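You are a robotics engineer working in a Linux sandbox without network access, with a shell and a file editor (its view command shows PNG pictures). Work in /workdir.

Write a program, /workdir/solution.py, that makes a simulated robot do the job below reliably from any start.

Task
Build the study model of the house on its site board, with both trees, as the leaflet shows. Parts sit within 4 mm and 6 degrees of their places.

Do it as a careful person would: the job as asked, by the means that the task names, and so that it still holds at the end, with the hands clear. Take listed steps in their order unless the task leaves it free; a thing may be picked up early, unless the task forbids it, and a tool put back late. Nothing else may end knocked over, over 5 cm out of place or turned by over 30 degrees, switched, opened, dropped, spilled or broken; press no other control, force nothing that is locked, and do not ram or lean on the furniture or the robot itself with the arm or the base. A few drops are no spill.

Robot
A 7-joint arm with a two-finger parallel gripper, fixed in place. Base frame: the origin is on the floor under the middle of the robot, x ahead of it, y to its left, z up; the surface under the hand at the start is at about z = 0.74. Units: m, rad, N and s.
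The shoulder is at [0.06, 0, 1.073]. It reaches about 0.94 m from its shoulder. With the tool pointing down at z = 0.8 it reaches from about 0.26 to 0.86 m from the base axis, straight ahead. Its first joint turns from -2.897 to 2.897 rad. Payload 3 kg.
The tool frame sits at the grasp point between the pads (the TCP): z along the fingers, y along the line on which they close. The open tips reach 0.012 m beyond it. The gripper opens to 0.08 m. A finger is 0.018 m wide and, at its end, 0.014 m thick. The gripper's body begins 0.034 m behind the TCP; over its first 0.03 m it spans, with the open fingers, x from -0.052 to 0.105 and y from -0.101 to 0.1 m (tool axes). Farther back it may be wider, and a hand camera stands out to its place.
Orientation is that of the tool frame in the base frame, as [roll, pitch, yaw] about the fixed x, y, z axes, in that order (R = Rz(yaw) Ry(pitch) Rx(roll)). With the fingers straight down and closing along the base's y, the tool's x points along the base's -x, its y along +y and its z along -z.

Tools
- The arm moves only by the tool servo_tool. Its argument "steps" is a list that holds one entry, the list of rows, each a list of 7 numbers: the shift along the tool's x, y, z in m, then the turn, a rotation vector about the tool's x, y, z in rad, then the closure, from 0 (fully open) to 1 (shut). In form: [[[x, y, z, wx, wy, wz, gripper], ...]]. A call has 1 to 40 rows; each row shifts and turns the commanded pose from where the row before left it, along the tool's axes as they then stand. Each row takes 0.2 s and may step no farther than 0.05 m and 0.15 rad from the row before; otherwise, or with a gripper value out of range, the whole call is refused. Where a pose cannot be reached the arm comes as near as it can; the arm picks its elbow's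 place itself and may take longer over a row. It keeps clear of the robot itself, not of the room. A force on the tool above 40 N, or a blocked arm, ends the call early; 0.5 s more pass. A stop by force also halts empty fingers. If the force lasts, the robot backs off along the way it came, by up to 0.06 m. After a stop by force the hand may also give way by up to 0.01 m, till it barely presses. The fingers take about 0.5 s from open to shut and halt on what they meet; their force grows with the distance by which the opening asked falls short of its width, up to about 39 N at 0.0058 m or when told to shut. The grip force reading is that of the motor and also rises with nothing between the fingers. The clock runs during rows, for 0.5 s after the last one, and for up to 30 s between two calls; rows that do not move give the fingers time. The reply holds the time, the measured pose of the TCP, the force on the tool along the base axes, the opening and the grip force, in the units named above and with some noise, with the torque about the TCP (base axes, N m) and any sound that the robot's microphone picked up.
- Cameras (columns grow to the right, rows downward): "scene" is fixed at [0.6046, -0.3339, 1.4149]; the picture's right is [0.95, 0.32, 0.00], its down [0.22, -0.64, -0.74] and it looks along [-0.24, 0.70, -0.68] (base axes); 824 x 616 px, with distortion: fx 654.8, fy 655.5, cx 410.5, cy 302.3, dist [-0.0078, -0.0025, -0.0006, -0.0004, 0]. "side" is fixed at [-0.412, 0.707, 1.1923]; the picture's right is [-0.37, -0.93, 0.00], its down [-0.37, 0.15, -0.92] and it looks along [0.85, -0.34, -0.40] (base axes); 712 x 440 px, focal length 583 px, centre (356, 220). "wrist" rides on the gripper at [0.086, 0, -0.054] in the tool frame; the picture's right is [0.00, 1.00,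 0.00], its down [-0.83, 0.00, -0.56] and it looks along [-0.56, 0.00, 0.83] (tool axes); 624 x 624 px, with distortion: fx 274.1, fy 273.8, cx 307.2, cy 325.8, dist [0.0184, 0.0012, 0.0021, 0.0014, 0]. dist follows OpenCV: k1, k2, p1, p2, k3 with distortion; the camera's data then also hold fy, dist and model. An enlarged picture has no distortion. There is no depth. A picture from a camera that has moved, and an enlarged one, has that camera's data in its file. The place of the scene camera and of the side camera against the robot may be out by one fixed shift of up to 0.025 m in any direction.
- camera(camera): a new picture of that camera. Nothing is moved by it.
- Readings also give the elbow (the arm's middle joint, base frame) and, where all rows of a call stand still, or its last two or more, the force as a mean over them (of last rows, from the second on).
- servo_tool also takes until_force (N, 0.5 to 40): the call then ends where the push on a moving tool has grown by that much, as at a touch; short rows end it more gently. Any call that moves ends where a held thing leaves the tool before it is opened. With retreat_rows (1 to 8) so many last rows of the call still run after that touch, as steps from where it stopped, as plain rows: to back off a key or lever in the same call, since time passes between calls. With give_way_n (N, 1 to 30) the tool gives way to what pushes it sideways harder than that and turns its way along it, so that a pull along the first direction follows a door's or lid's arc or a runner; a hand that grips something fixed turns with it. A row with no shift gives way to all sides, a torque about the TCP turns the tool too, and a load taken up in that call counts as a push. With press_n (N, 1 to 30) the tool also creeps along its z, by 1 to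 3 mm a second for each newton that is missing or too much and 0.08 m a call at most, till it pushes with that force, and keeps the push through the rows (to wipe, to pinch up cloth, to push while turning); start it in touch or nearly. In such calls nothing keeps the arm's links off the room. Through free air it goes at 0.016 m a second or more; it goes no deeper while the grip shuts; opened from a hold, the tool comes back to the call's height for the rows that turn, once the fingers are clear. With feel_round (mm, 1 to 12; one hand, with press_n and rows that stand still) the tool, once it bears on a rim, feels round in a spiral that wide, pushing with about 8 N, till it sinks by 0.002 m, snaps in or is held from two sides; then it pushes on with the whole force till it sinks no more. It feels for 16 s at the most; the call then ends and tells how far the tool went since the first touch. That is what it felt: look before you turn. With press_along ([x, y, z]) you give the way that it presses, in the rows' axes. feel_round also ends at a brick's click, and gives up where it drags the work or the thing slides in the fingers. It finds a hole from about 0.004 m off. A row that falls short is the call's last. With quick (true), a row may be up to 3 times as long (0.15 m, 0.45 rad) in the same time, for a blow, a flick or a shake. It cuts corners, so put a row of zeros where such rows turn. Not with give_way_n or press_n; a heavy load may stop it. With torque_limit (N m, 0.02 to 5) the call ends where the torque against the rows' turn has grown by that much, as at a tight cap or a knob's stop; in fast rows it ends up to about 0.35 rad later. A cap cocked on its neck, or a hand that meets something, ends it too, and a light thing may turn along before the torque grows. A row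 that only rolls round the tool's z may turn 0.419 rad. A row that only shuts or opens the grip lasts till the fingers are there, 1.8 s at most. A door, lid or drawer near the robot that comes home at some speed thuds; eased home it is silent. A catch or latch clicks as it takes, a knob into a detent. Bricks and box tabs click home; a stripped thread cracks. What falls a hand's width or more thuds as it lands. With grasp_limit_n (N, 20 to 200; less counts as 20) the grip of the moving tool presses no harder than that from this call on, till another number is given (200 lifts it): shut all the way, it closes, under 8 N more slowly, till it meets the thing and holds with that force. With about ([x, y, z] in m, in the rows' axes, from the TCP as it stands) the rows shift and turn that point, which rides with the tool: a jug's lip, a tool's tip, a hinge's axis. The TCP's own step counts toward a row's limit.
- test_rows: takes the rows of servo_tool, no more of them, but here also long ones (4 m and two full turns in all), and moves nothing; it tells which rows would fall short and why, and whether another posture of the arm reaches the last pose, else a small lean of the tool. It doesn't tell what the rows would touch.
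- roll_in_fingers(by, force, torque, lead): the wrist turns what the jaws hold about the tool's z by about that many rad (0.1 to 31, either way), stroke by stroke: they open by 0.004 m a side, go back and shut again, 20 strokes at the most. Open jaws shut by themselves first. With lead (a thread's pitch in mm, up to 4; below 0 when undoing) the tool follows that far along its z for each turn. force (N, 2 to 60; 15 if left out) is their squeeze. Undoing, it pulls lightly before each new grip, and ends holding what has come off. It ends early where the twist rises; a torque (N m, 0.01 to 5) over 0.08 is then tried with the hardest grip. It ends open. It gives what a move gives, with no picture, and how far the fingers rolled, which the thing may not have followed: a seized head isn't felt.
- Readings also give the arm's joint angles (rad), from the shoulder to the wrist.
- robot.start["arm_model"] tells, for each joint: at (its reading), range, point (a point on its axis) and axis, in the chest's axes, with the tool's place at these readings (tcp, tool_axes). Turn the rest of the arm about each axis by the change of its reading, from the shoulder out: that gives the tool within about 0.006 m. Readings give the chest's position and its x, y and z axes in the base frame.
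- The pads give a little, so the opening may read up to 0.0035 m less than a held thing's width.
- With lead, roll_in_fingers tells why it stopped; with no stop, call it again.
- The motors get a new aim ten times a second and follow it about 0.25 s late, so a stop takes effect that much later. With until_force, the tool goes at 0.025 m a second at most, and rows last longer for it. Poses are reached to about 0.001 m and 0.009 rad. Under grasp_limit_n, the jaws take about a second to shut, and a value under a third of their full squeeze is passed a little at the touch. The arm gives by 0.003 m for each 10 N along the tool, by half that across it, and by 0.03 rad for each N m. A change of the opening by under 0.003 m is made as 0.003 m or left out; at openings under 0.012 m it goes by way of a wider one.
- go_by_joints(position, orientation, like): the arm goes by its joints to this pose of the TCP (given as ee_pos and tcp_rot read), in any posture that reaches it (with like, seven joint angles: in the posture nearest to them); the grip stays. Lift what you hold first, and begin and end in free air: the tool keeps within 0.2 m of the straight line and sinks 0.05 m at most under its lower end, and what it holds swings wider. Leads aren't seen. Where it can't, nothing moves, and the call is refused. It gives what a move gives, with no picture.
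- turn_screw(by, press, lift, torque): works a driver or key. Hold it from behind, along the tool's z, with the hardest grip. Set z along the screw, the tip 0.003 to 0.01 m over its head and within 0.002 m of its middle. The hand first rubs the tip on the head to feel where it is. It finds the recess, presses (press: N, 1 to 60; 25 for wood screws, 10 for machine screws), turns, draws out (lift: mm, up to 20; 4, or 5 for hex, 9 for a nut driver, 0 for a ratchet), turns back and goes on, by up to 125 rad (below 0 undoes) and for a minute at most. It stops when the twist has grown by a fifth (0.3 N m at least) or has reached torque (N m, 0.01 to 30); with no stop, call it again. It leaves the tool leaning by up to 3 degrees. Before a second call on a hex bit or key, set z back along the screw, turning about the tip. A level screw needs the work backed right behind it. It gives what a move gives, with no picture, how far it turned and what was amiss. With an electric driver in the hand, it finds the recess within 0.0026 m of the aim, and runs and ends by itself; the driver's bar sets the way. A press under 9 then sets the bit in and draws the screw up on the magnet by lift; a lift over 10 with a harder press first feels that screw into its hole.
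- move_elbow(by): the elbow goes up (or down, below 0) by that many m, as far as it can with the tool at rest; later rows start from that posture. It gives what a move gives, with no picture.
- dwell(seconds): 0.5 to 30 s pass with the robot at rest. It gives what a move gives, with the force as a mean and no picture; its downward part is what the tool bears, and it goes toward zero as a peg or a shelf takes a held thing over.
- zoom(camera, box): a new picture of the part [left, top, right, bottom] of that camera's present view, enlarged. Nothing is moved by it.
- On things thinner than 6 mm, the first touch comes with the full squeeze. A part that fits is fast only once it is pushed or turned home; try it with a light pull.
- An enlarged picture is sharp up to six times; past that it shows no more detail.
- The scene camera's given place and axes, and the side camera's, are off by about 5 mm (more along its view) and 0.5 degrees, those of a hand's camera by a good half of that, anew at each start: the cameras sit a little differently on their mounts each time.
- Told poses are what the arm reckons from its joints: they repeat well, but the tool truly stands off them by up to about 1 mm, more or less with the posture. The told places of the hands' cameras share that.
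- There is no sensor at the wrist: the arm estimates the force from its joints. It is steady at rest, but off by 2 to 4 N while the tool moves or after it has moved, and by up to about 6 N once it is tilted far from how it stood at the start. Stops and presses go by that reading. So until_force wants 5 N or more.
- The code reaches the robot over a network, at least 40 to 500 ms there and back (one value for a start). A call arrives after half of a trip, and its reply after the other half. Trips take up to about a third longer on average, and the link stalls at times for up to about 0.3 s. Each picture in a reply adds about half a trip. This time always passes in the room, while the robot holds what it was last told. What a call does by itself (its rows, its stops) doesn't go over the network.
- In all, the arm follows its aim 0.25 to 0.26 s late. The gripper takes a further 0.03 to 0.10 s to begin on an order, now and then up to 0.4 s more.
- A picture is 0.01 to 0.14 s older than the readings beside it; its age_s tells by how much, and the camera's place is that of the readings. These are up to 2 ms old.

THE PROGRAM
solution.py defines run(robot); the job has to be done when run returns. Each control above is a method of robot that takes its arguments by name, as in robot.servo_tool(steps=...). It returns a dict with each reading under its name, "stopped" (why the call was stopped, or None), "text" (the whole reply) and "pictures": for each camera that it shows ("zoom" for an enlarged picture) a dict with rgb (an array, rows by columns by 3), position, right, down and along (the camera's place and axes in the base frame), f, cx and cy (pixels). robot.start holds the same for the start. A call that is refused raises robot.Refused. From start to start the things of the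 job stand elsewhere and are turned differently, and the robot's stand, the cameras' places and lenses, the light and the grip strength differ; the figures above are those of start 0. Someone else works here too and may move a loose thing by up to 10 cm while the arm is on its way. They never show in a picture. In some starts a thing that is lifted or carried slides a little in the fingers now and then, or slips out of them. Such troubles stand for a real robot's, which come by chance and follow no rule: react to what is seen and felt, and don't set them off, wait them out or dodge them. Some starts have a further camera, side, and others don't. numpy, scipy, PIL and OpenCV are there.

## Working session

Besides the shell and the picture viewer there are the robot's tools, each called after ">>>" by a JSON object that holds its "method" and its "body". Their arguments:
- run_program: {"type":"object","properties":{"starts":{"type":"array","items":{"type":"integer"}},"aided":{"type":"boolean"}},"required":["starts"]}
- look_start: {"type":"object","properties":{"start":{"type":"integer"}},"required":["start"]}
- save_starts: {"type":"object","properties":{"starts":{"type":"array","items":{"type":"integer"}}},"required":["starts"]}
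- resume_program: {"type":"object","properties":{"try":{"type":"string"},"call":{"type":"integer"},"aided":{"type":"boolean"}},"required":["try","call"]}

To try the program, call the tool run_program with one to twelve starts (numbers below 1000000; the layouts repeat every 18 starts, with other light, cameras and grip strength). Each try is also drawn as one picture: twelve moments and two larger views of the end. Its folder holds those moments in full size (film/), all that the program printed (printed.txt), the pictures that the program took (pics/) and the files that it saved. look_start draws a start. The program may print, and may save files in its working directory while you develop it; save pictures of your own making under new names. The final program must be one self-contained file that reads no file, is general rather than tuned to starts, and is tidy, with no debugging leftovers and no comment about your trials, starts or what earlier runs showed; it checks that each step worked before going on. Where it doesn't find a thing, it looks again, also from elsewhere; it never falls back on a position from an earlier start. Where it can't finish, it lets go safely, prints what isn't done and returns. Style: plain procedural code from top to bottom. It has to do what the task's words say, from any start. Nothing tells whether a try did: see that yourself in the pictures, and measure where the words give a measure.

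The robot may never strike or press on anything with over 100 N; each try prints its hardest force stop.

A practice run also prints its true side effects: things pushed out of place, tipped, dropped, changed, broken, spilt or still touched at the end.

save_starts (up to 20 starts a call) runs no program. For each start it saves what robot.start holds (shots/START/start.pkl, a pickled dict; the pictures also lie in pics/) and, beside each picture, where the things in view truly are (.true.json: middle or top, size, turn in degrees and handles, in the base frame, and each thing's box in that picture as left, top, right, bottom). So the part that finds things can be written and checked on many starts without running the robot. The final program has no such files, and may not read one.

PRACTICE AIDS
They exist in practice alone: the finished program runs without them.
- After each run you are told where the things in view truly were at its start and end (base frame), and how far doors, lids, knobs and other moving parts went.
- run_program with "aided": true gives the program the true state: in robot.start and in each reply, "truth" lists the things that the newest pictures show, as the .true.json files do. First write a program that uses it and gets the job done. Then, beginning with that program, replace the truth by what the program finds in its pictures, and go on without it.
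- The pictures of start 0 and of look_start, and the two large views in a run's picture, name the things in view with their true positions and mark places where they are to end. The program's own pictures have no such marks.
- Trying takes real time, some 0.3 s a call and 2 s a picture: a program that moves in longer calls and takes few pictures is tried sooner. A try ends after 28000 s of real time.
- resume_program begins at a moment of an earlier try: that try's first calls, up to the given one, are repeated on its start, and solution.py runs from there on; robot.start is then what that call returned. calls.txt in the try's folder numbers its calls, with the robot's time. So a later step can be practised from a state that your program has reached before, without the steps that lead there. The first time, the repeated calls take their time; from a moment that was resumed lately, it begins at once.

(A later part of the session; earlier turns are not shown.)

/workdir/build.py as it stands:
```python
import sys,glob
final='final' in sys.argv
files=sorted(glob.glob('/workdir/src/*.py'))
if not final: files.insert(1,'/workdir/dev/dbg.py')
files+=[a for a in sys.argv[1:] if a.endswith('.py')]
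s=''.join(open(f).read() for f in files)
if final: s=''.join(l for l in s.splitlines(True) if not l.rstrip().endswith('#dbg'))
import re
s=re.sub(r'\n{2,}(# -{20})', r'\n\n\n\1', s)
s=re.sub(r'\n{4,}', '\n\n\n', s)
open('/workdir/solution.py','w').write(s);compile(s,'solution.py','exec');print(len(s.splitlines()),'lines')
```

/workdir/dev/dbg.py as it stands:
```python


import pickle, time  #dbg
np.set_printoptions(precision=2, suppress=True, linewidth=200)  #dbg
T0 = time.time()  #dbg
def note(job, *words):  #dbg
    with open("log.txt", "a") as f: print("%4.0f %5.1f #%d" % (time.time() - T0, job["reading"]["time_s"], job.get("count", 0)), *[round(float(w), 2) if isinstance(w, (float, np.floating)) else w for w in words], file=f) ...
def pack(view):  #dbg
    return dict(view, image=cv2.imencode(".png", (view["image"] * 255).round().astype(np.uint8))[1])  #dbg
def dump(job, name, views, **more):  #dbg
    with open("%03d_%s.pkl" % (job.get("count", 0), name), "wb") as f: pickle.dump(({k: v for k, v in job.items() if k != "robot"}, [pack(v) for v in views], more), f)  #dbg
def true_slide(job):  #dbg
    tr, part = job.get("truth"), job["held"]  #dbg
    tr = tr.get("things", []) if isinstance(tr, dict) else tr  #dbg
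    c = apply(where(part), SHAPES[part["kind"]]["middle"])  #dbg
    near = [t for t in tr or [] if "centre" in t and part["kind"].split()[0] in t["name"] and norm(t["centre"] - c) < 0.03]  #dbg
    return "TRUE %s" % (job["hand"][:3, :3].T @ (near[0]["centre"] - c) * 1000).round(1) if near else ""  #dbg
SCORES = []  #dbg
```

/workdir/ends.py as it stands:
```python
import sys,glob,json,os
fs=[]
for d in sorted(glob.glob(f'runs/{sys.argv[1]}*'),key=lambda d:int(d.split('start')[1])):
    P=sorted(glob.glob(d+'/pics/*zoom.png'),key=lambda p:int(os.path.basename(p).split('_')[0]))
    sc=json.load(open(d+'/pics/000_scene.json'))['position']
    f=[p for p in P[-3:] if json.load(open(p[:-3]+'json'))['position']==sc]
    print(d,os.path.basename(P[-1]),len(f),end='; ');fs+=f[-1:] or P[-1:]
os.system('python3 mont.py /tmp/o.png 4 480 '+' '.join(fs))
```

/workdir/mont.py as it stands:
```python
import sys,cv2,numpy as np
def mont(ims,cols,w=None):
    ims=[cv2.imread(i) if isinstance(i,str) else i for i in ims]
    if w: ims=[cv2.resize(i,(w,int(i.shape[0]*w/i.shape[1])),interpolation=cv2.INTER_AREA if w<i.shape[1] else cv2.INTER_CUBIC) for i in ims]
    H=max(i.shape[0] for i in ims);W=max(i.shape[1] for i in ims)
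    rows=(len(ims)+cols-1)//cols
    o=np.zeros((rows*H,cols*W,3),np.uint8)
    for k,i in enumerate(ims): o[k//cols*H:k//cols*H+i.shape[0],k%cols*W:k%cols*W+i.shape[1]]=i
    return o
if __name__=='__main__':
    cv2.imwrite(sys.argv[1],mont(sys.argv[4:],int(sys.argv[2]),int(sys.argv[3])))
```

>>> {"method": "run_program", "body": {"starts": [336,343,349,352,353,354,355,356,357,358,359,360], "aided": false}}

```text
start 336: the program ran to its end; ended at 1998 s after 1433 calls; force stops 0; side effects: none; picture: runs/057_start336/film.png
truly, at the start (base frame, m): site board middle [0.527, 0.357, 0.749], turned -45.0 degrees; window wall middle [0.426, 0.607, 0.778], turned -56.0 degrees; red wall middle [0.345, 0.603, 0.778], turned -56.0 degrees; blue wall middle [0.333, 0.495, 0.778], turned -56.0 degrees; model column middle [0.686, 0.219, 0.782], turned -45.0 degrees; model column middle [0.721, 0.184, 0.782], turned -45.0 degrees; model column middle [0.725, 0.258, 0.782], turned -45.0 degrees; model column middle [0.76, 0.223, 0.782], turned -45.0 degrees; model staircase middle [0.788, 0.135, 0.778], turned 25.0 degrees; long floor slab middle [0.696, 0.086, 0.746], turned 130.0 degrees; terrace slab middle [0.191, 0.474, 0.746], turned 71.0 degrees; notched wall middle [0.391, 0.533, 0.772], turned -56.0 degrees; notched wall middle [0.286, 0.564, 0.772], turned -56.0 degrees; roof beam middle [0.375, 0.274, 0.748], turned 165.0 degrees; roof beam middle [0.502, 0.162, 0.748], turned 107.0 degrees; roof slab middle [0.641, 0.01, 0.757], turned -44.0 degrees
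truly, at the end (base frame, m): site board middle [0.527, 0.357, 0.749], turned -45.0 degrees; window wall middle [0.544, 0.425, 0.78], turned -45.0 degrees; red wall middle [0.486, 0.457, 0.78], turned -135.0 degrees; blue wall middle [0.566, 0.337, 0.78], turned -45.0 degrees; model column middle [0.514, 0.407, 0.784], turned -45.0 degrees; model column middle [0.495, 0.288, 0.784], turned 45.0 degrees; model column middle [0.606, 0.357, 0.784], turned 45.0 degrees; model column middle [0.517, 0.265, 0.784], turned 135.0 degrees; model staircase middle [0.484, 0.343, 0.786], turned -45.0 degrees; long floor slab middle [0.543, 0.401, 0.818], turned -45.0 degrees; terrace slab middle [0.531, 0.302, 0.818], turned -46.0 degrees; notched wall middle [0.498, 0.447, 0.843], turned -135.0 degrees; notched wall middle [0.576, 0.369, 0.843], turned 45.0 degrees; roof beam middle [0.547, 0.419, 0.868], turned -45.0 degrees; roof beam middle [0.526, 0.398, 0.868], turned -45.0 degrees; roof slab middle [0.537, 0.409, 0.882], turned -45.0 degrees
actions [2, 1, 1, 1, 1, 1, 1, 1, 1, 1, 1, 5, 2, 1, 1, 1, 1] time 2588 pics 355

start 343: the program ran to its end; ended at 1045 s after 941 calls; force stops 0; side effects: none; picture: runs/057_start343/film.png
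truly, at the start (base frame, m): site board middle [0.374, 0.468, 0.749], turned -59.0 degrees; window wall middle [0.249, 0.737, 0.778], turned -71.0 degrees; red wall middle [0.169, 0.753, 0.778], turned -71.0 degrees; blue wall middle [0.131, 0.651, 0.778], turned -71.0 degrees; model column middle [0.555, 0.29, 0.782], turned -50.0 degrees; model column middle [0.587, 0.251, 0.782], turned -50.0 degrees; model column middle [0.597, 0.325, 0.782], turned -50.0 degrees; model column middle [0.629, 0.287, 0.782], turned -50.0 degrees; model staircase middle [0.667, 0.082, 0.778], turned 29.0 degrees; long floor slab middle [0.548, 0.166, 0.746], turned -47.0 degrees; terrace slab middle [0.002, 0.615, 0.746], turned -22.0 degrees; notched wall middle [0.197, 0.674, 0.772], turned -71.0 degrees; notched wall middle [0.103, 0.73, 0.772], turned -71.0 degrees; roof beam middle [0.213, 0.354, 0.748], turned -43.0 degrees; roof beam middle [0.397, 0.213, 0.748], turned -140.0 degrees; roof slab middle [0.474, 0.122, 0.757], turned -38.0 degrees
truly, at the end (base frame, m): site board middle [0.374, 0.468, 0.749], turned -59.0 degrees; window wall middle [0.408, 0.53, 0.78], turned -59.0 degrees; red wall middle [0.359, 0.575, 0.78], turned -149.0 degrees; blue wall middle [0.408, 0.439, 0.78], turned -59.0 degrees; model column middle [0.374, 0.52, 0.784], turned -59.0 degrees; model column middle [0.326, 0.409, 0.784], turned 31.0 degrees; model column middle [0.451, 0.448, 0.784], turned 31.0 degrees; model column middle [0.342, 0.381, 0.784], turned -59.0 degrees; model staircase middle [0.329, 0.465, 0.786], turned -59.0 degrees; long floor slab middle [0.4, 0.507, 0.818], turned -59.0 degrees; terrace slab middle [0.366, 0.414, 0.818], turned -59.0 degrees; notched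 wall middle [0.368, 0.563, 0.843], turned -150.0 degrees; notched wall middle [0.423, 0.468, 0.843], turned -150.0 degrees; roof beam middle [0.383, 0.508, 0.868], turned -60.0 degrees; roof beam middle [0.409, 0.523, 0.868], turned 120.0 degrees; roof slab middle [0.396, 0.516, 0.882], turned 121.0 degrees
actions [1, 1, 1, 1, 1, 1, 1, 1, 1, 1, 1, 1, 1, 2, 1, 1, 1] time 1463 pics 255

start 349: the program ran to its end; ended at 1089 s after 1115 calls; force stops 0; side effects: none; picture: runs/057_start349/film.png
truly, at the start (base frame, m): site board middle [0.489, 0.3, 0.749], turned 30.0 degrees; window wall middle [0.357, 0.542, 0.778], turned -63.0 degrees; red wall middle [0.276, 0.548, 0.778], turned -63.0 degrees; blue wall middle [0.252, 0.441, 0.778], turned -63.0 degrees; model column middle [0.649, 0.174, 0.782], turned -47.0 degrees; model column middle [0.683, 0.137, 0.782], turned -47.0 degrees; model column middle [0.689, 0.211, 0.782], turned -47.0 degrees; model column middle [0.723, 0.175, 0.782], turned -47.0 degrees; model staircase middle [0.907, 0.191, 0.778], turned 124.0 degrees; long floor slab middle [0.611, 0.081, 0.746], turned -61.0 degrees; terrace slab middle [0.119, 0.409, 0.746], turned -50.0 degrees; notched wall middle [0.314, 0.473, 0.772], turned -63.0 degrees; notched wall middle [0.214, 0.516, 0.772], turned -63.0 degrees; roof beam middle [0.207, 0.332, 0.748], turned 168.0 degrees; roof beam middle [0.385, 0.094, 0.748], turned -41.0 degrees; roof slab middle [0.543, -0.031, 0.757], turned -47.0 degrees
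truly, at the end (base frame, m): site board middle [0.489, 0.3, 0.749], turned 30.0 degrees; window wall middle [0.428, 0.334, 0.78], turned -150.0 degrees; red wall middle [0.381, 0.286, 0.78], turned -60.0 degrees; blue wall middle [0.518, 0.333, 0.78], turned -150.0 degrees; model column middle [0.436, 0.3, 0.784], turned 30.0 degrees; model column middle [0.548, 0.251, 0.784], turned -60.0 degrees; model column middle [0.509, 0.377, 0.784], turned -60.0 degrees; model column middle [0.575, 0.267, 0.784], turned -150.0 degrees; model staircase middle [0.49, 0.255, 0.786], turned 30.0 degrees; long floor slab middle [0.45, 0.327, 0.818], turned 30.0 degrees; terrace slab middle [0.543, 0.29, 0.818], turned 31.0 degrees; notched wall middle [0.394, 0.295, 0.843], turned -60.0 degrees; notched wall middle [0.489, 0.35, 0.843], turned -60.0 degrees; roof beam middle [0.434, 0.336, 0.868], turned 30.0 degrees; roof beam middle [0.449, 0.31, 0.868], turned -150.0 degrees; roof slab middle [0.441, 0.323, 0.882], turned 30.0 degrees
actions [1, 1, 1, 1, 1, 1, 4, 2, 1, 1, 1, 1, 1, 1, 1, 1, 1] time 1551 pics 294

start 352: the program ran to its end; ended at 935 s after 957 calls; force stops 0; side effects: none; picture: runs/057_start352/film.png
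truly, at the start (base frame, m): site board middle [0.452, 0.407, 0.749], turned 55.0 degrees; window wall middle [0.38, 0.66, 0.778], turned -52.0 degrees; red wall middle [0.299, 0.649, 0.778], turned -52.0 degrees; blue wall middle [0.296, 0.54, 0.778], turned -52.0 degrees; model column middle [0.576, 0.287, 0.782], turned -61.0 degrees; model column middle [0.6, 0.243, 0.782], turned -61.0 degrees; model column middle [0.624, 0.314, 0.782], turned -61.0 degrees; model column middle [0.648, 0.27, 0.782], turned -61.0 degrees; model staircase middle [0.846, 0.124, 0.778], turned 24.0 degrees; long floor slab middle [0.707, 0.027, 0.746], turned -136.0 degrees; terrace slab middle [0.064, 0.533, 0.746], turned 94.0 degrees; notched wall middle [0.351, 0.583, 0.772], turned -52.0 degrees; notched wall middle [0.244, 0.606, 0.772], turned -52.0 degrees; roof beam middle [0.254, 0.323, 0.748], turned -26.0 degrees; roof beam middle [0.405, 0.153, 0.748], turned -42.0 degrees; roof slab middle [0.562, 0.148, 0.757], turned 120.0 degrees
truly, at the end (base frame, m): site board middle [0.452, 0.407, 0.749], turned 55.0 degrees; window wall middle [0.382, 0.412, 0.78], turned 55.0 degrees; red wall middle [0.361, 0.349, 0.78], turned 145.0 degrees; blue wall middle [0.465, 0.449, 0.78], turned -125.0 degrees; model column middle [0.526, 0.387, 0.784], turned 55.0 degrees; model column middle [0.405, 0.385, 0.784], turned 55.0 degrees; model column middle [0.544, 0.414, 0.784], turned 55.0 degrees; model column middle [0.438, 0.485, 0.784], turned -35.0 degrees; model staircase middle [0.473, 0.367, 0.786], turned 55.0 degrees; long floor slab middle [0.407, 0.415, 0.818], turned 55.0 degrees; terrace slab middle [0.505, 0.421, 0.818], turned 55.0 degrees; notched wall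 middle [0.37, 0.362, 0.843], turned 145.0 degrees; notched wall middle [0.433, 0.452, 0.843], turned 145.0 degrees; roof beam middle [0.414, 0.399, 0.868], turned 55.0 degrees; roof beam middle [0.389, 0.416, 0.868], turned -125.0 degrees; roof slab middle [0.402, 0.408, 0.882], turned 55.0 degrees
actions [1, 2, 1, 1, 1, 1, 1, 1, 1, 1, 1, 1, 1, 1, 1, 1, 1] time 1377 pics 264

start 353: the program ran to its end; ended at 954 s after 985 calls; force stops 0; side effects: none; picture: runs/057_start353/film.png
truly, at the start (base frame, m): site board middle [0.477, 0.46, 0.749], turned 140.0 degrees; window wall middle [0.388, 0.76, 0.778], turned -45.0 degrees; red wall middle [0.308, 0.741, 0.778], turned -45.0 degrees; blue wall middle [0.318, 0.632, 0.778], turned -45.0 degrees; model column middle [0.646, 0.297, 0.782], turned -43.0 degrees; model column middle [0.683, 0.263, 0.782], turned -43.0 degrees; model column middle [0.684, 0.337, 0.782], turned -43.0 degrees; model column middle [0.72, 0.303, 0.782], turned -43.0 degrees; model staircase middle [0.827, 0.198, 0.778], turned -168.0 degrees; long floor slab middle [0.647, 0.142, 0.746], turned -39.0 degrees; terrace slab middle [0.197, 0.6, 0.746], turned 175.0 degrees; notched wall middle [0.367, 0.681, 0.772], turned -45.0 degrees; notched wall middle [0.259, 0.691, 0.772], turned -45.0 degrees; roof beam middle [0.253, 0.422, 0.748], turned -83.0 degrees; roof beam middle [0.466, 0.239, 0.748], turned -73.0 degrees; roof slab middle [0.58, 0.065, 0.757], turned 122.0 degrees
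truly, at the end (base frame, m): site board middle [0.477, 0.46, 0.749], turned 140.0 degrees; window wall middle [0.465, 0.391, 0.78], turned 140.0 degrees; red wall middle [0.526, 0.364, 0.78], turned -130.0 degrees; blue wall middle [0.436, 0.477, 0.78], turned -40.0 degrees; model column middle [0.495, 0.411, 0.784], turned 50.0 degrees; model column middle [0.503, 0.532, 0.784], turned 140.0 degrees; model column middle [0.398, 0.453, 0.784], turned 50.0 degrees; model column middle [0.479, 0.552, 0.784], turned -40.0 degrees; model staircase middle [0.518, 0.477, 0.786], turned 140.0 degrees; long floor slab middle [0.465, 0.415, 0.818], turned 140.0 degrees; terrace slab middle [0.468, 0.515, 0.818], turned 140.0 degrees; notched wall middle [0.431, 0.445, 0.843], turned -130.0 degrees; notched wall middle [0.515, 0.374, 0.843], turned -130.0 degrees; roof beam middle [0.463, 0.398, 0.868], turned 140.0 degrees; roof beam middle [0.483, 0.421, 0.868], turned -40.0 degrees; roof slab middle [0.473, 0.41, 0.882], turned -40.0 degrees
actions [1, 1, 1, 1, 1, 1, 1, 1, 1, 1, 1, 1, 1, 1, 1, 1, 1] time 1357 pics 252

start 354: the program ran to its end; ended at 1496 s after 1327 calls; force stops 0; side effects: none; picture: runs/057_start354/film.png
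truly, at the start (base frame, m): site board middle [0.527, 0.357, 0.749], turned -45.0 degrees; window wall middle [0.426, 0.607, 0.778], turned -56.0 degrees; red wall middle [0.345, 0.603, 0.778], turned -56.0 degrees; blue wall middle [0.333, 0.495, 0.778], turned -56.0 degrees; model column middle [0.686, 0.219, 0.782], turned -45.0 degrees; model column middle [0.721, 0.184, 0.782], turned -45.0 degrees; model column middle [0.725, 0.258, 0.782], turned -45.0 degrees; model column middle [0.76, 0.223, 0.782], turned -45.0 degrees; model staircase middle [0.788, 0.135, 0.778], turned 25.0 degrees; long floor slab middle [0.696, 0.086, 0.746], turned 130.0 degrees; terrace slab middle [0.191, 0.474, 0.746], turned 71.0 degrees; notched wall middle [0.391, 0.533, 0.772], turned -56.0 degrees; notched wall middle [0.286, 0.564, 0.772], turned -56.0 degrees; roof beam middle [0.375, 0.274, 0.748], turned 165.0 degrees; roof beam middle [0.502, 0.162, 0.748], turned 107.0 degrees; roof slab middle [0.641, 0.01, 0.757], turned -44.0 degrees
truly, at the end (base frame, m): site board middle [0.527, 0.357, 0.749], turned -45.0 degrees; window wall middle [0.544, 0.426, 0.78], turned -45.0 degrees; red wall middle [0.486, 0.458, 0.78], turned -135.0 degrees; blue wall middle [0.566, 0.337, 0.78], turned -45.0 degrees; model column middle [0.514, 0.407, 0.784], turned -45.0 degrees; model column middle [0.606, 0.357, 0.784], turned -135.0 degrees; model column middle [0.517, 0.266, 0.784], turned 135.0 degrees; model column middle [0.495, 0.288, 0.784], turned 45.0 degrees; model staircase middle [0.484, 0.343, 0.786], turned -45.0 degrees; long floor slab middle [0.543, 0.401, 0.818], turned -45.0 degrees; terrace slab middle [0.531, 0.303, 0.818], turned -45.0 degrees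; notched wall middle [0.497, 0.448, 0.843], turned -135.0 degrees; notched wall middle [0.575, 0.369, 0.843], turned -135.0 degrees; roof beam middle [0.546, 0.419, 0.868], turned 135.0 degrees; roof beam middle [0.525, 0.398, 0.868], turned 135.0 degrees; roof slab middle [0.535, 0.408, 0.882], turned 135.0 degrees
actions [2, 1, 1, 1, 1, 1, 1, 1, 1, 1, 1, 1, 3, 2, 1, 1, 1] time 2091 pics 339

start 355: the program ran to its end; ended at 1101 s after 1007 calls; force stops 0; side effects: none; picture: runs/057_start355/film.png
truly, at the start (base frame, m): site board middle [0.383, 0.428, 0.749], turned 135.0 degrees; window wall middle [0.262, 0.697, 0.778], turned -42.0 degrees; red wall middle [0.183, 0.673, 0.778], turned -42.0 degrees; blue wall middle [0.199, 0.565, 0.778], turned -42.0 degrees; model column middle [0.537, 0.236, 0.782], turned -45.0 degrees; model column middle [0.572, 0.201, 0.782], turned -45.0 degrees; model column middle [0.576, 0.275, 0.782], turned -45.0 degrees; model column middle [0.611, 0.24, 0.782], turned -45.0 degrees; model staircase middle [0.652, 0.135, 0.778], turned -147.0 degrees; long floor slab middle [0.532, 0.088, 0.746], turned 128.0 degrees; terrace slab middle [0.06, 0.419, 0.746], turned -125.0 degrees; notched wall middle [0.246, 0.617, 0.772], turned -42.0 degrees; notched wall middle [0.137, 0.621, 0.772], turned -42.0 degrees; roof beam middle [0.226, 0.286, 0.748], turned -2.0 degrees; roof beam middle [0.389, 0.19, 0.748], turned -81.0 degrees; roof slab middle [0.479, 0.02, 0.757], turned -47.0 degrees
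truly, at the end (base frame, m): site board middle [0.383, 0.429, 0.749], turned 135.0 degrees; window wall middle [0.366, 0.361, 0.78], turned -45.0 degrees; red wall middle [0.424, 0.328, 0.78], turned -135.0 degrees; blue wall middle [0.345, 0.449, 0.78], turned -45.0 degrees; model column middle [0.397, 0.378, 0.784], turned 135.0 degrees; model column middle [0.394, 0.52, 0.784], turned -45.0 degrees; model column middle [0.417, 0.498, 0.784], turned 45.0 degrees; model column middle [0.304, 0.43, 0.784], turned 45.0 degrees; model staircase middle [0.427, 0.442, 0.786], turned 135.0 degrees; long floor slab middle [0.368, 0.386, 0.818], turned 135.0 degrees; terrace slab middle [0.38, 0.484, 0.818], turned 135.0 degrees; notched wall middle [0.414, 0.34, 0.843], turned -135.0 degrees; notched wall middle [0.336, 0.417, 0.843], turned -135.0 degrees; roof beam middle [0.386, 0.389, 0.868], turned -45.0 degrees; roof beam middle [0.364, 0.368, 0.868], turned 135.0 degrees; roof slab middle [0.375, 0.379, 0.882], turned 135.0 degrees
actions [1, 1, 1, 1, 1, 1, 1, 1, 1, 1, 1, 1, 1, 1, 1, 1, 1] time 1579 pics 260

start 356: the program ran to its end; ended at 1067 s after 907 calls; force stops 0; side effects: none; picture: runs/057_start356/film.png
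truly, at the start (base frame, m): site board middle [0.456, 0.357, 0.749], turned -45.0 degrees; window wall middle [0.274, 0.678, 0.778], turned -31.0 degrees; red wall middle [0.202, 0.64, 0.778], turned -31.0 degrees; blue wall middle [0.238, 0.536, 0.778], turned -31.0 degrees; model column middle [0.696, 0.254, 0.782], turned -27.0 degrees; model column middle [0.741, 0.231, 0.782], turned -27.0 degrees; model column middle [0.721, 0.303, 0.782], turned -27.0 degrees; model column middle [0.766, 0.28, 0.782], turned -27.0 degrees; model staircase middle [0.86, 0.226, 0.778], turned 150.0 degrees; long floor slab middle [0.651, 0.141, 0.746], turned -38.0 degrees; terrace slab middle [0.078, 0.513, 0.746], turned -135.0 degrees; notched wall middle [0.274, 0.597, 0.772], turned -31.0 degrees; notched wall middle [0.166, 0.579, 0.772], turned -31.0 degrees; roof beam middle [0.295, 0.301, 0.748], turned 122.0 degrees; roof beam middle [0.416, 0.155, 0.748], turned -24.0 degrees; roof slab middle [0.558, 0.037, 0.757], turned -46.0 degrees
truly, at the end (base frame, m): site board middle [0.456, 0.357, 0.749], turned -45.0 degrees; window wall middle [0.474, 0.425, 0.78], turned -45.0 degrees; red wall middle [0.416, 0.458, 0.78], turned 45.0 degrees; blue wall middle [0.496, 0.337, 0.78], turned 135.0 degrees; model column middle [0.443, 0.408, 0.784], turned -45.0 degrees; model column middle [0.424, 0.288, 0.784], turned 45.0 degrees; model column middle [0.536, 0.357, 0.784], turned 45.0 degrees; model column middle [0.447, 0.265, 0.784], turned 135.0 degrees; model staircase middle [0.413, 0.344, 0.786], turned -45.0 degrees; long floor slab middle [0.473, 0.401, 0.818], turned -45.0 degrees; terrace slab middle [0.461, 0.303, 0.818], turned -45.0 degrees;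 notched wall middle [0.427, 0.447, 0.843], turned -135.0 degrees; notched wall middle [0.505, 0.37, 0.843], turned -135.0 degrees; roof beam middle [0.477, 0.419, 0.868], turned 135.0 degrees; roof beam middle [0.455, 0.397, 0.868], turned 135.0 degrees; roof slab middle [0.466, 0.408, 0.882], turned 135.0 degrees
actions [1, 1, 1, 1, 1, 1, 1, 1, 1, 1, 1, 1, 1, 1, 1, 1, 1] time 1476 pics 234

start 357: the program ran to its end; ended at 1208 s after 1000 calls; force stops 0; side effects: none; picture: runs/057_start357/film.png
truly, at the start (base frame, m): site board middle [0.254, 0.545, 0.749], turned -38.0 degrees; window wall middle [0.161, 0.83, 0.778], turned -45.0 degrees; red wall middle [0.082, 0.809, 0.778], turned -45.0 degrees; blue wall middle [0.092, 0.701, 0.778], turned -45.0 degrees; model column middle [0.408, 0.38, 0.782], turned -47.0 degrees; model column middle [0.442, 0.344, 0.782], turned -47.0 degrees; model column middle [0.448, 0.418, 0.782], turned -47.0 degrees; model column middle [0.483, 0.381, 0.782], turned -47.0 degrees; model staircase middle [0.565, 0.218, 0.778], turned 123.0 degrees; long floor slab middle [0.434, 0.24, 0.746], turned -50.0 degrees; terrace slab middle [-0.094, 0.708, 0.746], turned -110.0 degrees; notched wall middle [0.142, 0.75, 0.772], turned -45.0 degrees; notched wall middle [0.033, 0.76, 0.772], turned -45.0 degrees; roof beam middle [0.118, 0.434, 0.748], turned -44.0 degrees; roof beam middle [0.253, 0.28, 0.748], turned 99.0 degrees; roof slab middle [0.375, 0.128, 0.757], turned -25.0 degrees
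truly, at the end (base frame, m): site board middle [0.254, 0.545, 0.749], turned -38.0 degrees; window wall middle [0.263, 0.615, 0.78], turned -38.0 degrees; red wall middle [0.202, 0.64, 0.78], turned 51.0 degrees; blue wall middle [0.295, 0.53, 0.78], turned -39.0 degrees; model column middle [0.235, 0.594, 0.784], turned 142.0 degrees; model column middle [0.229, 0.473, 0.784], turned 52.0 degrees; model column middle [0.333, 0.555, 0.784], turned -128.0 degrees; model column middle [0.255, 0.453, 0.784], turned -38.0 degrees; model staircase middle [0.213, 0.527, 0.786], turned -38.0 degrees; long floor slab middle [0.264, 0.592, 0.818], turned -38.0 degrees; terrace slab middle [0.264, 0.491, 0.818], turned -38.0 degrees; notched wall middle [0.213, 0.632, 0.843], turned -128.0 degrees; notched wall middle [0.3, 0.564, 0.843], turned -128.0 degrees; roof beam middle [0.265, 0.61, 0.868], turned -38.0 degrees; roof beam middle [0.247, 0.586, 0.868], turned 142.0 degrees; roof slab middle [0.256, 0.598, 0.882], turned 142.0 degrees
actions [1, 1, 1, 1, 1, 1, 1, 1, 1, 1, 1, 1, 1, 1, 1, 1, 1] time 1649 pics 256

start 358: the program ran to its end; ended at 1142 s after 964 calls; force stops 0; side effects: none; picture: runs/057_start358/film.png
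truly, at the start (base frame, m): site board middle [0.423, 0.386, 0.749], turned -44.0 degrees; window wall middle [0.296, 0.661, 0.778], turned -58.0 degrees; red wall middle [0.214, 0.66, 0.778], turned -58.0 degrees; blue wall middle [0.199, 0.552, 0.778], turned -58.0 degrees; model column middle [0.587, 0.261, 0.782], turned -59.0 degrees; model column middle [0.612, 0.218, 0.782], turned -59.0 degrees; model column middle [0.634, 0.289, 0.782], turned -59.0 degrees; model column middle [0.659, 0.246, 0.782], turned -59.0 degrees; model staircase middle [0.721, -0.018, 0.778], turned 39.0 degrees; long floor slab middle [0.625, 0.083, 0.746], turned -45.0 degrees; terrace slab middle [0.088, 0.505, 0.746], turned -142.0 degrees; notched wall middle [0.259, 0.589, 0.772], turned -58.0 degrees; notched wall middle [0.155, 0.623, 0.772], turned -58.0 degrees; roof beam middle [0.275, 0.356, 0.748], turned -51.0 degrees; roof beam middle [0.391, 0.203, 0.748], turned -21.0 degrees; roof slab middle [0.59, -0.04, 0.757], turned -43.0 degrees
truly, at the end (base frame, m): site board middle [0.423, 0.386, 0.749], turned -44.0 degrees; window wall middle [0.44, 0.454, 0.78], turned -44.0 degrees; red wall middle [0.381, 0.486, 0.78], turned -134.0 degrees; blue wall middle [0.463, 0.366, 0.78], turned -44.0 degrees; model column middle [0.409, 0.436, 0.784], turned -44.0 degrees; model column middle [0.392, 0.316, 0.784], turned 46.0 degrees; model column middle [0.503, 0.387, 0.784], turned 46.0 degrees; model column middle [0.414, 0.294, 0.784], turned 136.0 degrees; model staircase middle [0.38, 0.373, 0.786], turned -44.0 degrees; long floor slab middle [0.439, 0.43, 0.818], turned -44.0 degrees; terrace slab middle [0.429, 0.331, 0.818], turned -44.0 degrees;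 notched wall middle [0.392, 0.476, 0.843], turned -134.0 degrees; notched wall middle [0.471, 0.399, 0.843], turned -134.0 degrees; roof beam middle [0.442, 0.449, 0.868], turned 136.0 degrees; roof beam middle [0.422, 0.427, 0.868], turned -44.0 degrees; roof slab middle [0.432, 0.438, 0.882], turned 136.0 degrees
actions [1, 1, 1, 1, 1, 1, 1, 1, 1, 1, 1, 1, 1, 1, 1, 1, 1] time 1572 pics 245

start 359: the program ran to its end; ended at 1221 s after 990 calls; force stops 0; side effects: none; picture: runs/057_start359/film.png
truly, at the start (base frame, m): site board middle [0.532, -0.097, 0.749], turned -88.0 degrees; window wall middle [0.603, 0.189, 0.778], turned -97.0 degrees; red wall middle [0.539, 0.239, 0.778], turned -97.0 degrees; blue wall middle [0.459, 0.165, 0.778], turned -97.0 degrees; model column middle [0.488, -0.329, 0.782], turned -90.0 degrees; model column middle [0.488, -0.379, 0.782], turned -90.0 degrees; model column middle [0.543, -0.329, 0.782], turned -90.0 degrees; model column middle [0.543, -0.379, 0.782], turned -90.0 degrees; model staircase middle [0.579, -0.492, 0.778], turned -78.0 degrees; long floor slab middle [0.398, -0.398, 0.746], turned -87.0 degrees; terrace slab middle [0.345, 0.272, 0.746], turned -8.0 degrees; notched wall middle [0.529, 0.156, 0.772], turned -97.0 degrees; notched wall middle [0.469, 0.248, 0.772], turned -97.0 degrees; roof beam middle [0.379, -0.062, 0.748], turned -67.0 degrees; roof beam middle [0.3, -0.05, 0.748], turned -80.0 degrees; roof slab middle [0.314, -0.428, 0.757], turned -90.0 degrees
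truly, at the end (base frame, m): site board middle [0.533, -0.097, 0.749], turned -88.0 degrees; window wall middle [0.592, -0.059, 0.78], turned -88.0 degrees; red wall middle [0.571, 0.004, 0.78], turned -178.0 degrees; blue wall middle [0.548, -0.139, 0.78], turned -88.0 degrees; model column middle [0.557, -0.052, 0.784], turned -88.0 degrees; model column middle [0.462, -0.126, 0.784], turned 2.0 degrees; model column middle [0.591, -0.151, 0.784], turned 2.0 degrees; model column middle [0.463, -0.158, 0.784], turned 92.0 degrees; model staircase middle [0.492, -0.078, 0.786], turned -88.0 degrees; long floor slab middle [0.575, -0.076, 0.818], turned -88.0 degrees; terrace slab middle [0.499, -0.141, 0.818], turned -88.0 degrees; notched wall middle [0.573, -0.011, 0.843], turned 2.0 degrees; notched wall middle [0.577, -0.121, 0.843], turned -178.0 degrees; roof beam middle [0.59, -0.066, 0.868], turned 92.0 degrees; roof beam middle [0.56, -0.067, 0.868], turned 92.0 degrees; roof slab middle [0.576, -0.067, 0.882], turned -88.0 degrees
actions [1, 1, 1, 1, 1, 1, 1, 1, 1, 1, 1, 1, 1, 1, 1, 1, 1] time 1652 pics 266

start 360: the program ran to its end; ended at 963 s after 884 calls; force stops 0; side effects: none; picture: runs/057_start360/film.png
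truly, at the start (base frame, m): site board middle [0.411, 0.438, 0.749], turned 139.0 degrees; window wall middle [0.241, 0.721, 0.778], turned -54.0 degrees; red wall middle [0.159, 0.715, 0.778], turned -54.0 degrees; blue wall middle [0.151, 0.606, 0.778], turned -54.0 degrees; model column middle [0.559, 0.31, 0.782], turned -47.0 degrees; model column middle [0.593, 0.274, 0.782], turned -47.0 degrees; model column middle [0.599, 0.348, 0.782], turned -47.0 degrees; model column middle [0.633, 0.312, 0.782], turned -47.0 degrees; model staircase middle [0.455, 0.181, 0.778], turned 23.0 degrees; long floor slab middle [0.584, 0.115, 0.746], turned 140.0 degrees; terrace slab middle [0.111, 0.489, 0.746], turned 142.0 degrees; notched wall middle [0.208, 0.646, 0.772], turned -54.0 degrees; notched wall middle [0.102, 0.674, 0.772], turned -54.0 degrees; roof beam middle [0.297, 0.222, 0.748], turned -50.0 degrees; roof beam middle [0.292, 0.325, 0.748], turned 112.0 degrees; roof slab middle [0.533, 0.042, 0.757], turned -45.0 degrees
truly, at the end (base frame, m): site board middle [0.411, 0.438, 0.749], turned 139.0 degrees; window wall middle [0.398, 0.37, 0.78], turned -41.0 degrees; red wall middle [0.458, 0.34, 0.78], turned -132.0 degrees; blue wall middle [0.371, 0.456, 0.78], turned -41.0 degrees; model column middle [0.428, 0.389, 0.784], turned 48.0 degrees; model column middle [0.439, 0.509, 0.784], turned 48.0 degrees; model column middle [0.332, 0.433, 0.784], turned 49.0 degrees; model column middle [0.415, 0.53, 0.784], turned -41.0 degrees; model staircase middle [0.454, 0.454, 0.786], turned 138.0 degrees; long floor slab middle [0.399, 0.393, 0.818], turned 138.0 degrees; terrace slab middle [0.404, 0.493, 0.818], turned 138.0 degrees; notched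 wall middle [0.447, 0.351, 0.843], turned -132.0 degrees; notched wall middle [0.365, 0.424, 0.843], turned -132.0 degrees; roof beam middle [0.396, 0.376, 0.868], turned -42.0 degrees; roof beam middle [0.416, 0.399, 0.868], turned -42.0 degrees; roof slab middle [0.406, 0.387, 0.882], turned 138.0 degrees
actions [1, 1, 1, 1, 1, 1, 1, 1, 1, 1, 1, 1, 1, 1, 1, 1, 1] time 1315 pics 234
```

```bash
cd /workdir && R=$(ls runs | sort | tail -1 | cut -c1-3) && echo $R && python3 ends.py $R >/dev/null; ./sm $R
```

```text
057
057_start336 | 0:4.3 0:4.8 0:4.2 0:5.1 -1:3.8 1:4.3 1:4.7 0:1.9 1:4.9 1:4.2 -1:4.4 -1:4.8 | 0:ok | 0:3.9 -1:4.5 0:ok
057_start343 | 1:ok | | 2:4.4 2:ok
057_start349 | 1:3.8 0:ok | 3:ok
057_start352 | 1:ok | 2:3.9 1:3.7 1:ok
057_start353 | 2:ok | 1:4.6 -1:2.2 0:3.3 -1:ok
057_start354 | | | 0:4.6 1:5.2 3:1.7 1:4.3 0:4.4 0:4.8 0:ok | | 4:2.6 4:4.8 2:5.7 3:4.0 3:ok
057_start355 | 2:3.9 0:ok | 2:2.4 0:2.6 0:4.1 0:4.8 0:ok
057_start356 | 4:3.5 4:ok | 3:ok
057_start357 | 0:4.9 0:3.5 1:4.8 0:4.7 0:ok | 1:ok
057_start358 | 2:3.9 2:3.7 3:ok | 4:4.8 -4:ok
057_start359 | -1:3.5 -2:2.3 -1:3.9 -2:ok | 2:ok
057_start360 | -3:3.6 -3:ok | 2:ok
057_start336 14B 2T 2S 34C: #19 ASIDE tree;#166 notched wall slipped;#172 ASIDE notched wall;#181 ASIDE notched wall;#186 ASIDE notched wall;#268 beam does not go in;
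057_start343 2B 0T 2S 34C: #185 fingers missed the beam;
057_start349 4B 0T 3S 34C: #116 column slipped;#122 ASIDE column;#130 ASIDE column;#156 ASIDE staircase;
057_start352 2B 1T 2S 34C: #33 red wall slipped;#133 REVIEW leaflet 0.41 0.25;
057_start353 4B 0T 0S 34C: 
057_start354 12B 3T 1S 34C: #19 ASIDE tree;#180 REVIEW leaflet 0.44 0.24;#192 beam slipped;#198 ASIDE beam;#250 ASIDE beam;
057_start355 6B 0T 0S 34C: #32 REVIEW leaflet 0.32 0.22;
057_start356 1B 0T 0S 34C: 
057_start357 5B 0T 0S 34C: 
057_start358 3B 0T 0S 34C: 
057_start359 4B 0T 2S 34C: 
057_start360 1B 0T 0S 34C: 
```

```bash
cd /workdir && cp -r src src_bak10 && python3 build.py final && wc -l solution.py && awk 'length>120' solution.py | wc -l && grep -n "note(\|#dbg\|open(\|imwrite\|truth" solution.py | head; python3 -m py_compile solution.py && echo ok; python3 -m pyflakes solution.py 2>/dev/null | head; diff solution_final_a.py solution.py
```

```text
2038 lines
2038 solution.py
0
1057:    A fallen part may have pushed other parts a little. One that dips into a rack or the board is merely near the truth.
ok
968c968
<     shape, cell, random = SHAPES[kind], 3 * MM, np.random.default_rng(0)
---
>     shape, cell, random = SHAPES[kind], 3 * MM, np.random.default_rng()
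980c980
<     turns, scores = Rotation.random(1500, 0).as_matrix(), np.full(1500, -1.0)
---
>     turns, scores = Rotation.random(1500, random).as_matrix(), np.full(1500, -1.0)
1053a1054,1066
> def room_for(job, thing, T, fallen):
>     """How far the known things leave room for the thing in this pose, from 0 to 1.
> 
>     A fallen part may have pushed other parts a little. One that dips into a rack or the board is merely near the truth.
>     """
>     if not overlaps(job, thing, T):
>         return 1.0
>     if not fallen or overlaps(job, thing, T, 0.3):
>         return 0.0
>     bases = [other for other in job["things"] if other["kind"] not in PARTS]
>     return 0.5 if overlaps(dict(job, things=bases), thing, T) else 0.85
> 
> 
1060c1073
<     if witnesses < min(2, len(views)) or overlaps(job, thing, T):
---
>     if witnesses < min(2, len(views)):
1061a1075
>     room = room_for(job, thing, T, sigma == ANYHOW and thing["kind"] in PARTS)
1063c1077
<     return score * colour_match(best, thing, known(job)) - 0.15 * refuted, T
---
>     return room * (score * colour_match(best, thing, known(job)) - 0.15 * refuted), T
1101c1115
<     for reach, flip in itertools.product((4, 7), lookalikes(kind)):
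---
>     for reach, flip in itertools.product((4, 7, 12) if sigma == ANYHOW else (4, 7), lookalikes(kind)):
1107c1121
<             results.append(try_guess(job, thing, views, T @ flip @ jolt, sigma, 7))
---
>             results.append(try_guess(job, thing, views, T @ flip @ jolt, sigma, np.random.choice([7, 7, 12])))
1674c1688,1689
<     costs = awkwardness(job, tools, part["width"]) + ramp(inland(job["top"], tools[:, :3, 3]), 0.15, 0.05)
---
>     margins = inland(job["top"], tools[:, :3, 3]) - 0.06 * (part["kind"] == "tree")
>     costs = awkwardness(job, tools, part["width"]) + ramp(margins, 0.15, 0.05)
1685a1701,1719
> def lifted(job, tool):
>     """The tool pose to which a part is lifted.
> 
>     Where there is room, the lift slants away from the table's edge and the leaflet, and into easier reach.
>     """
>     start, goal, points, bodies = job["aim"], raised(job, tool), obstacles(job, [job["held"]]), moving_bodies(job)
>     steps = np.vstack([np.zeros(3), 0.04 * ring(24), 0.08 * ring(24)])
>     places = (centre_of(job["held"]) + steps)[:, :2]
>     margins = [inland(job["top"], places), 0.92 - norm(places - job["shoulder"][:2], axis=1)]
>     margins += [0.03 - inland(around(thing, 0)[:, :2], places) for thing in known(job) if thing["kind"] == "leaflet"]
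>     risks = (np.maximum(0.15 - np.array(margins), 0) ** 2).sum(0) + 0.03 * norm(steps, axis=1)
>     for step in steps[np.argsort(risks)[:np.sum(risks < risks[0])]]:
>         way = goal[:3, 3] + step - start[:3, 3]
>         if (all(gap(points, shape, shift(*share * way) @ start @ T) > 0.008 + 0.02 * share
>                 for share in np.linspace(1, 0.1, 10) for shape, T in bodies) and in_reach(job, [shift(*step) @ goal])):
>             return shift(*step) @ goal
>     return goal
> 
> 
1714c1748
<     move(job, [raised(job, tool)], 0.025)
---
>     move(job, [lifted(job, tool)], 0.025)
1951,1952c1985,1987
<         if not thing["found"]:
<             look_for(job, thing)
---
>         if not thing["found"] and not attempt(job, look_for, thing):
>             spare = [other for other in spare if other is not thing]
>             require(spare and thing["kind"] == kind, job["trouble"])
```

```bash
cd /workdir && grep -ln "merely near the truth" src/*.py && sed -i 's/A fallen part may have pushed other parts a little. One that dips into a rack or the board is merely near the truth./A fallen part may have pushed other parts a little. A pose that dips into a rack or the board is only roughly right./' src/*.py && python3 build.py final && awk 'length>120' solution.py | wc -l && sed -n 1050,1066p solution.py && python3 -m py_compile solution.py && cp solution.py solution_final_b.py
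```

```text
src/g_find.py
2038 lines
0
    fit(views, [thing], [thing["link"]], known(job), [step for step in (20, 12, 7, 4, 2.5, 1.5) if step <= reach])
    return agreement(views, thing, known(job))[0], where(thing)


def room_for(job, thing, T, fallen):
    """How far the known things leave room for the thing in this pose, from 0 to 1.

    A fallen part may have pushed other parts a little. A pose that dips into a rack or the board is only roughly right.
    """
    if not overlaps(job, thing, T):
        return 1.0
    if not fallen or overlaps(job, thing, T, 0.3):
        return 0.0
    bases = [other for other in job["things"] if other["kind"] not in PARTS]
    return 0.5 if overlaps(dict(job, things=bases), thing, T) else 0.85
```

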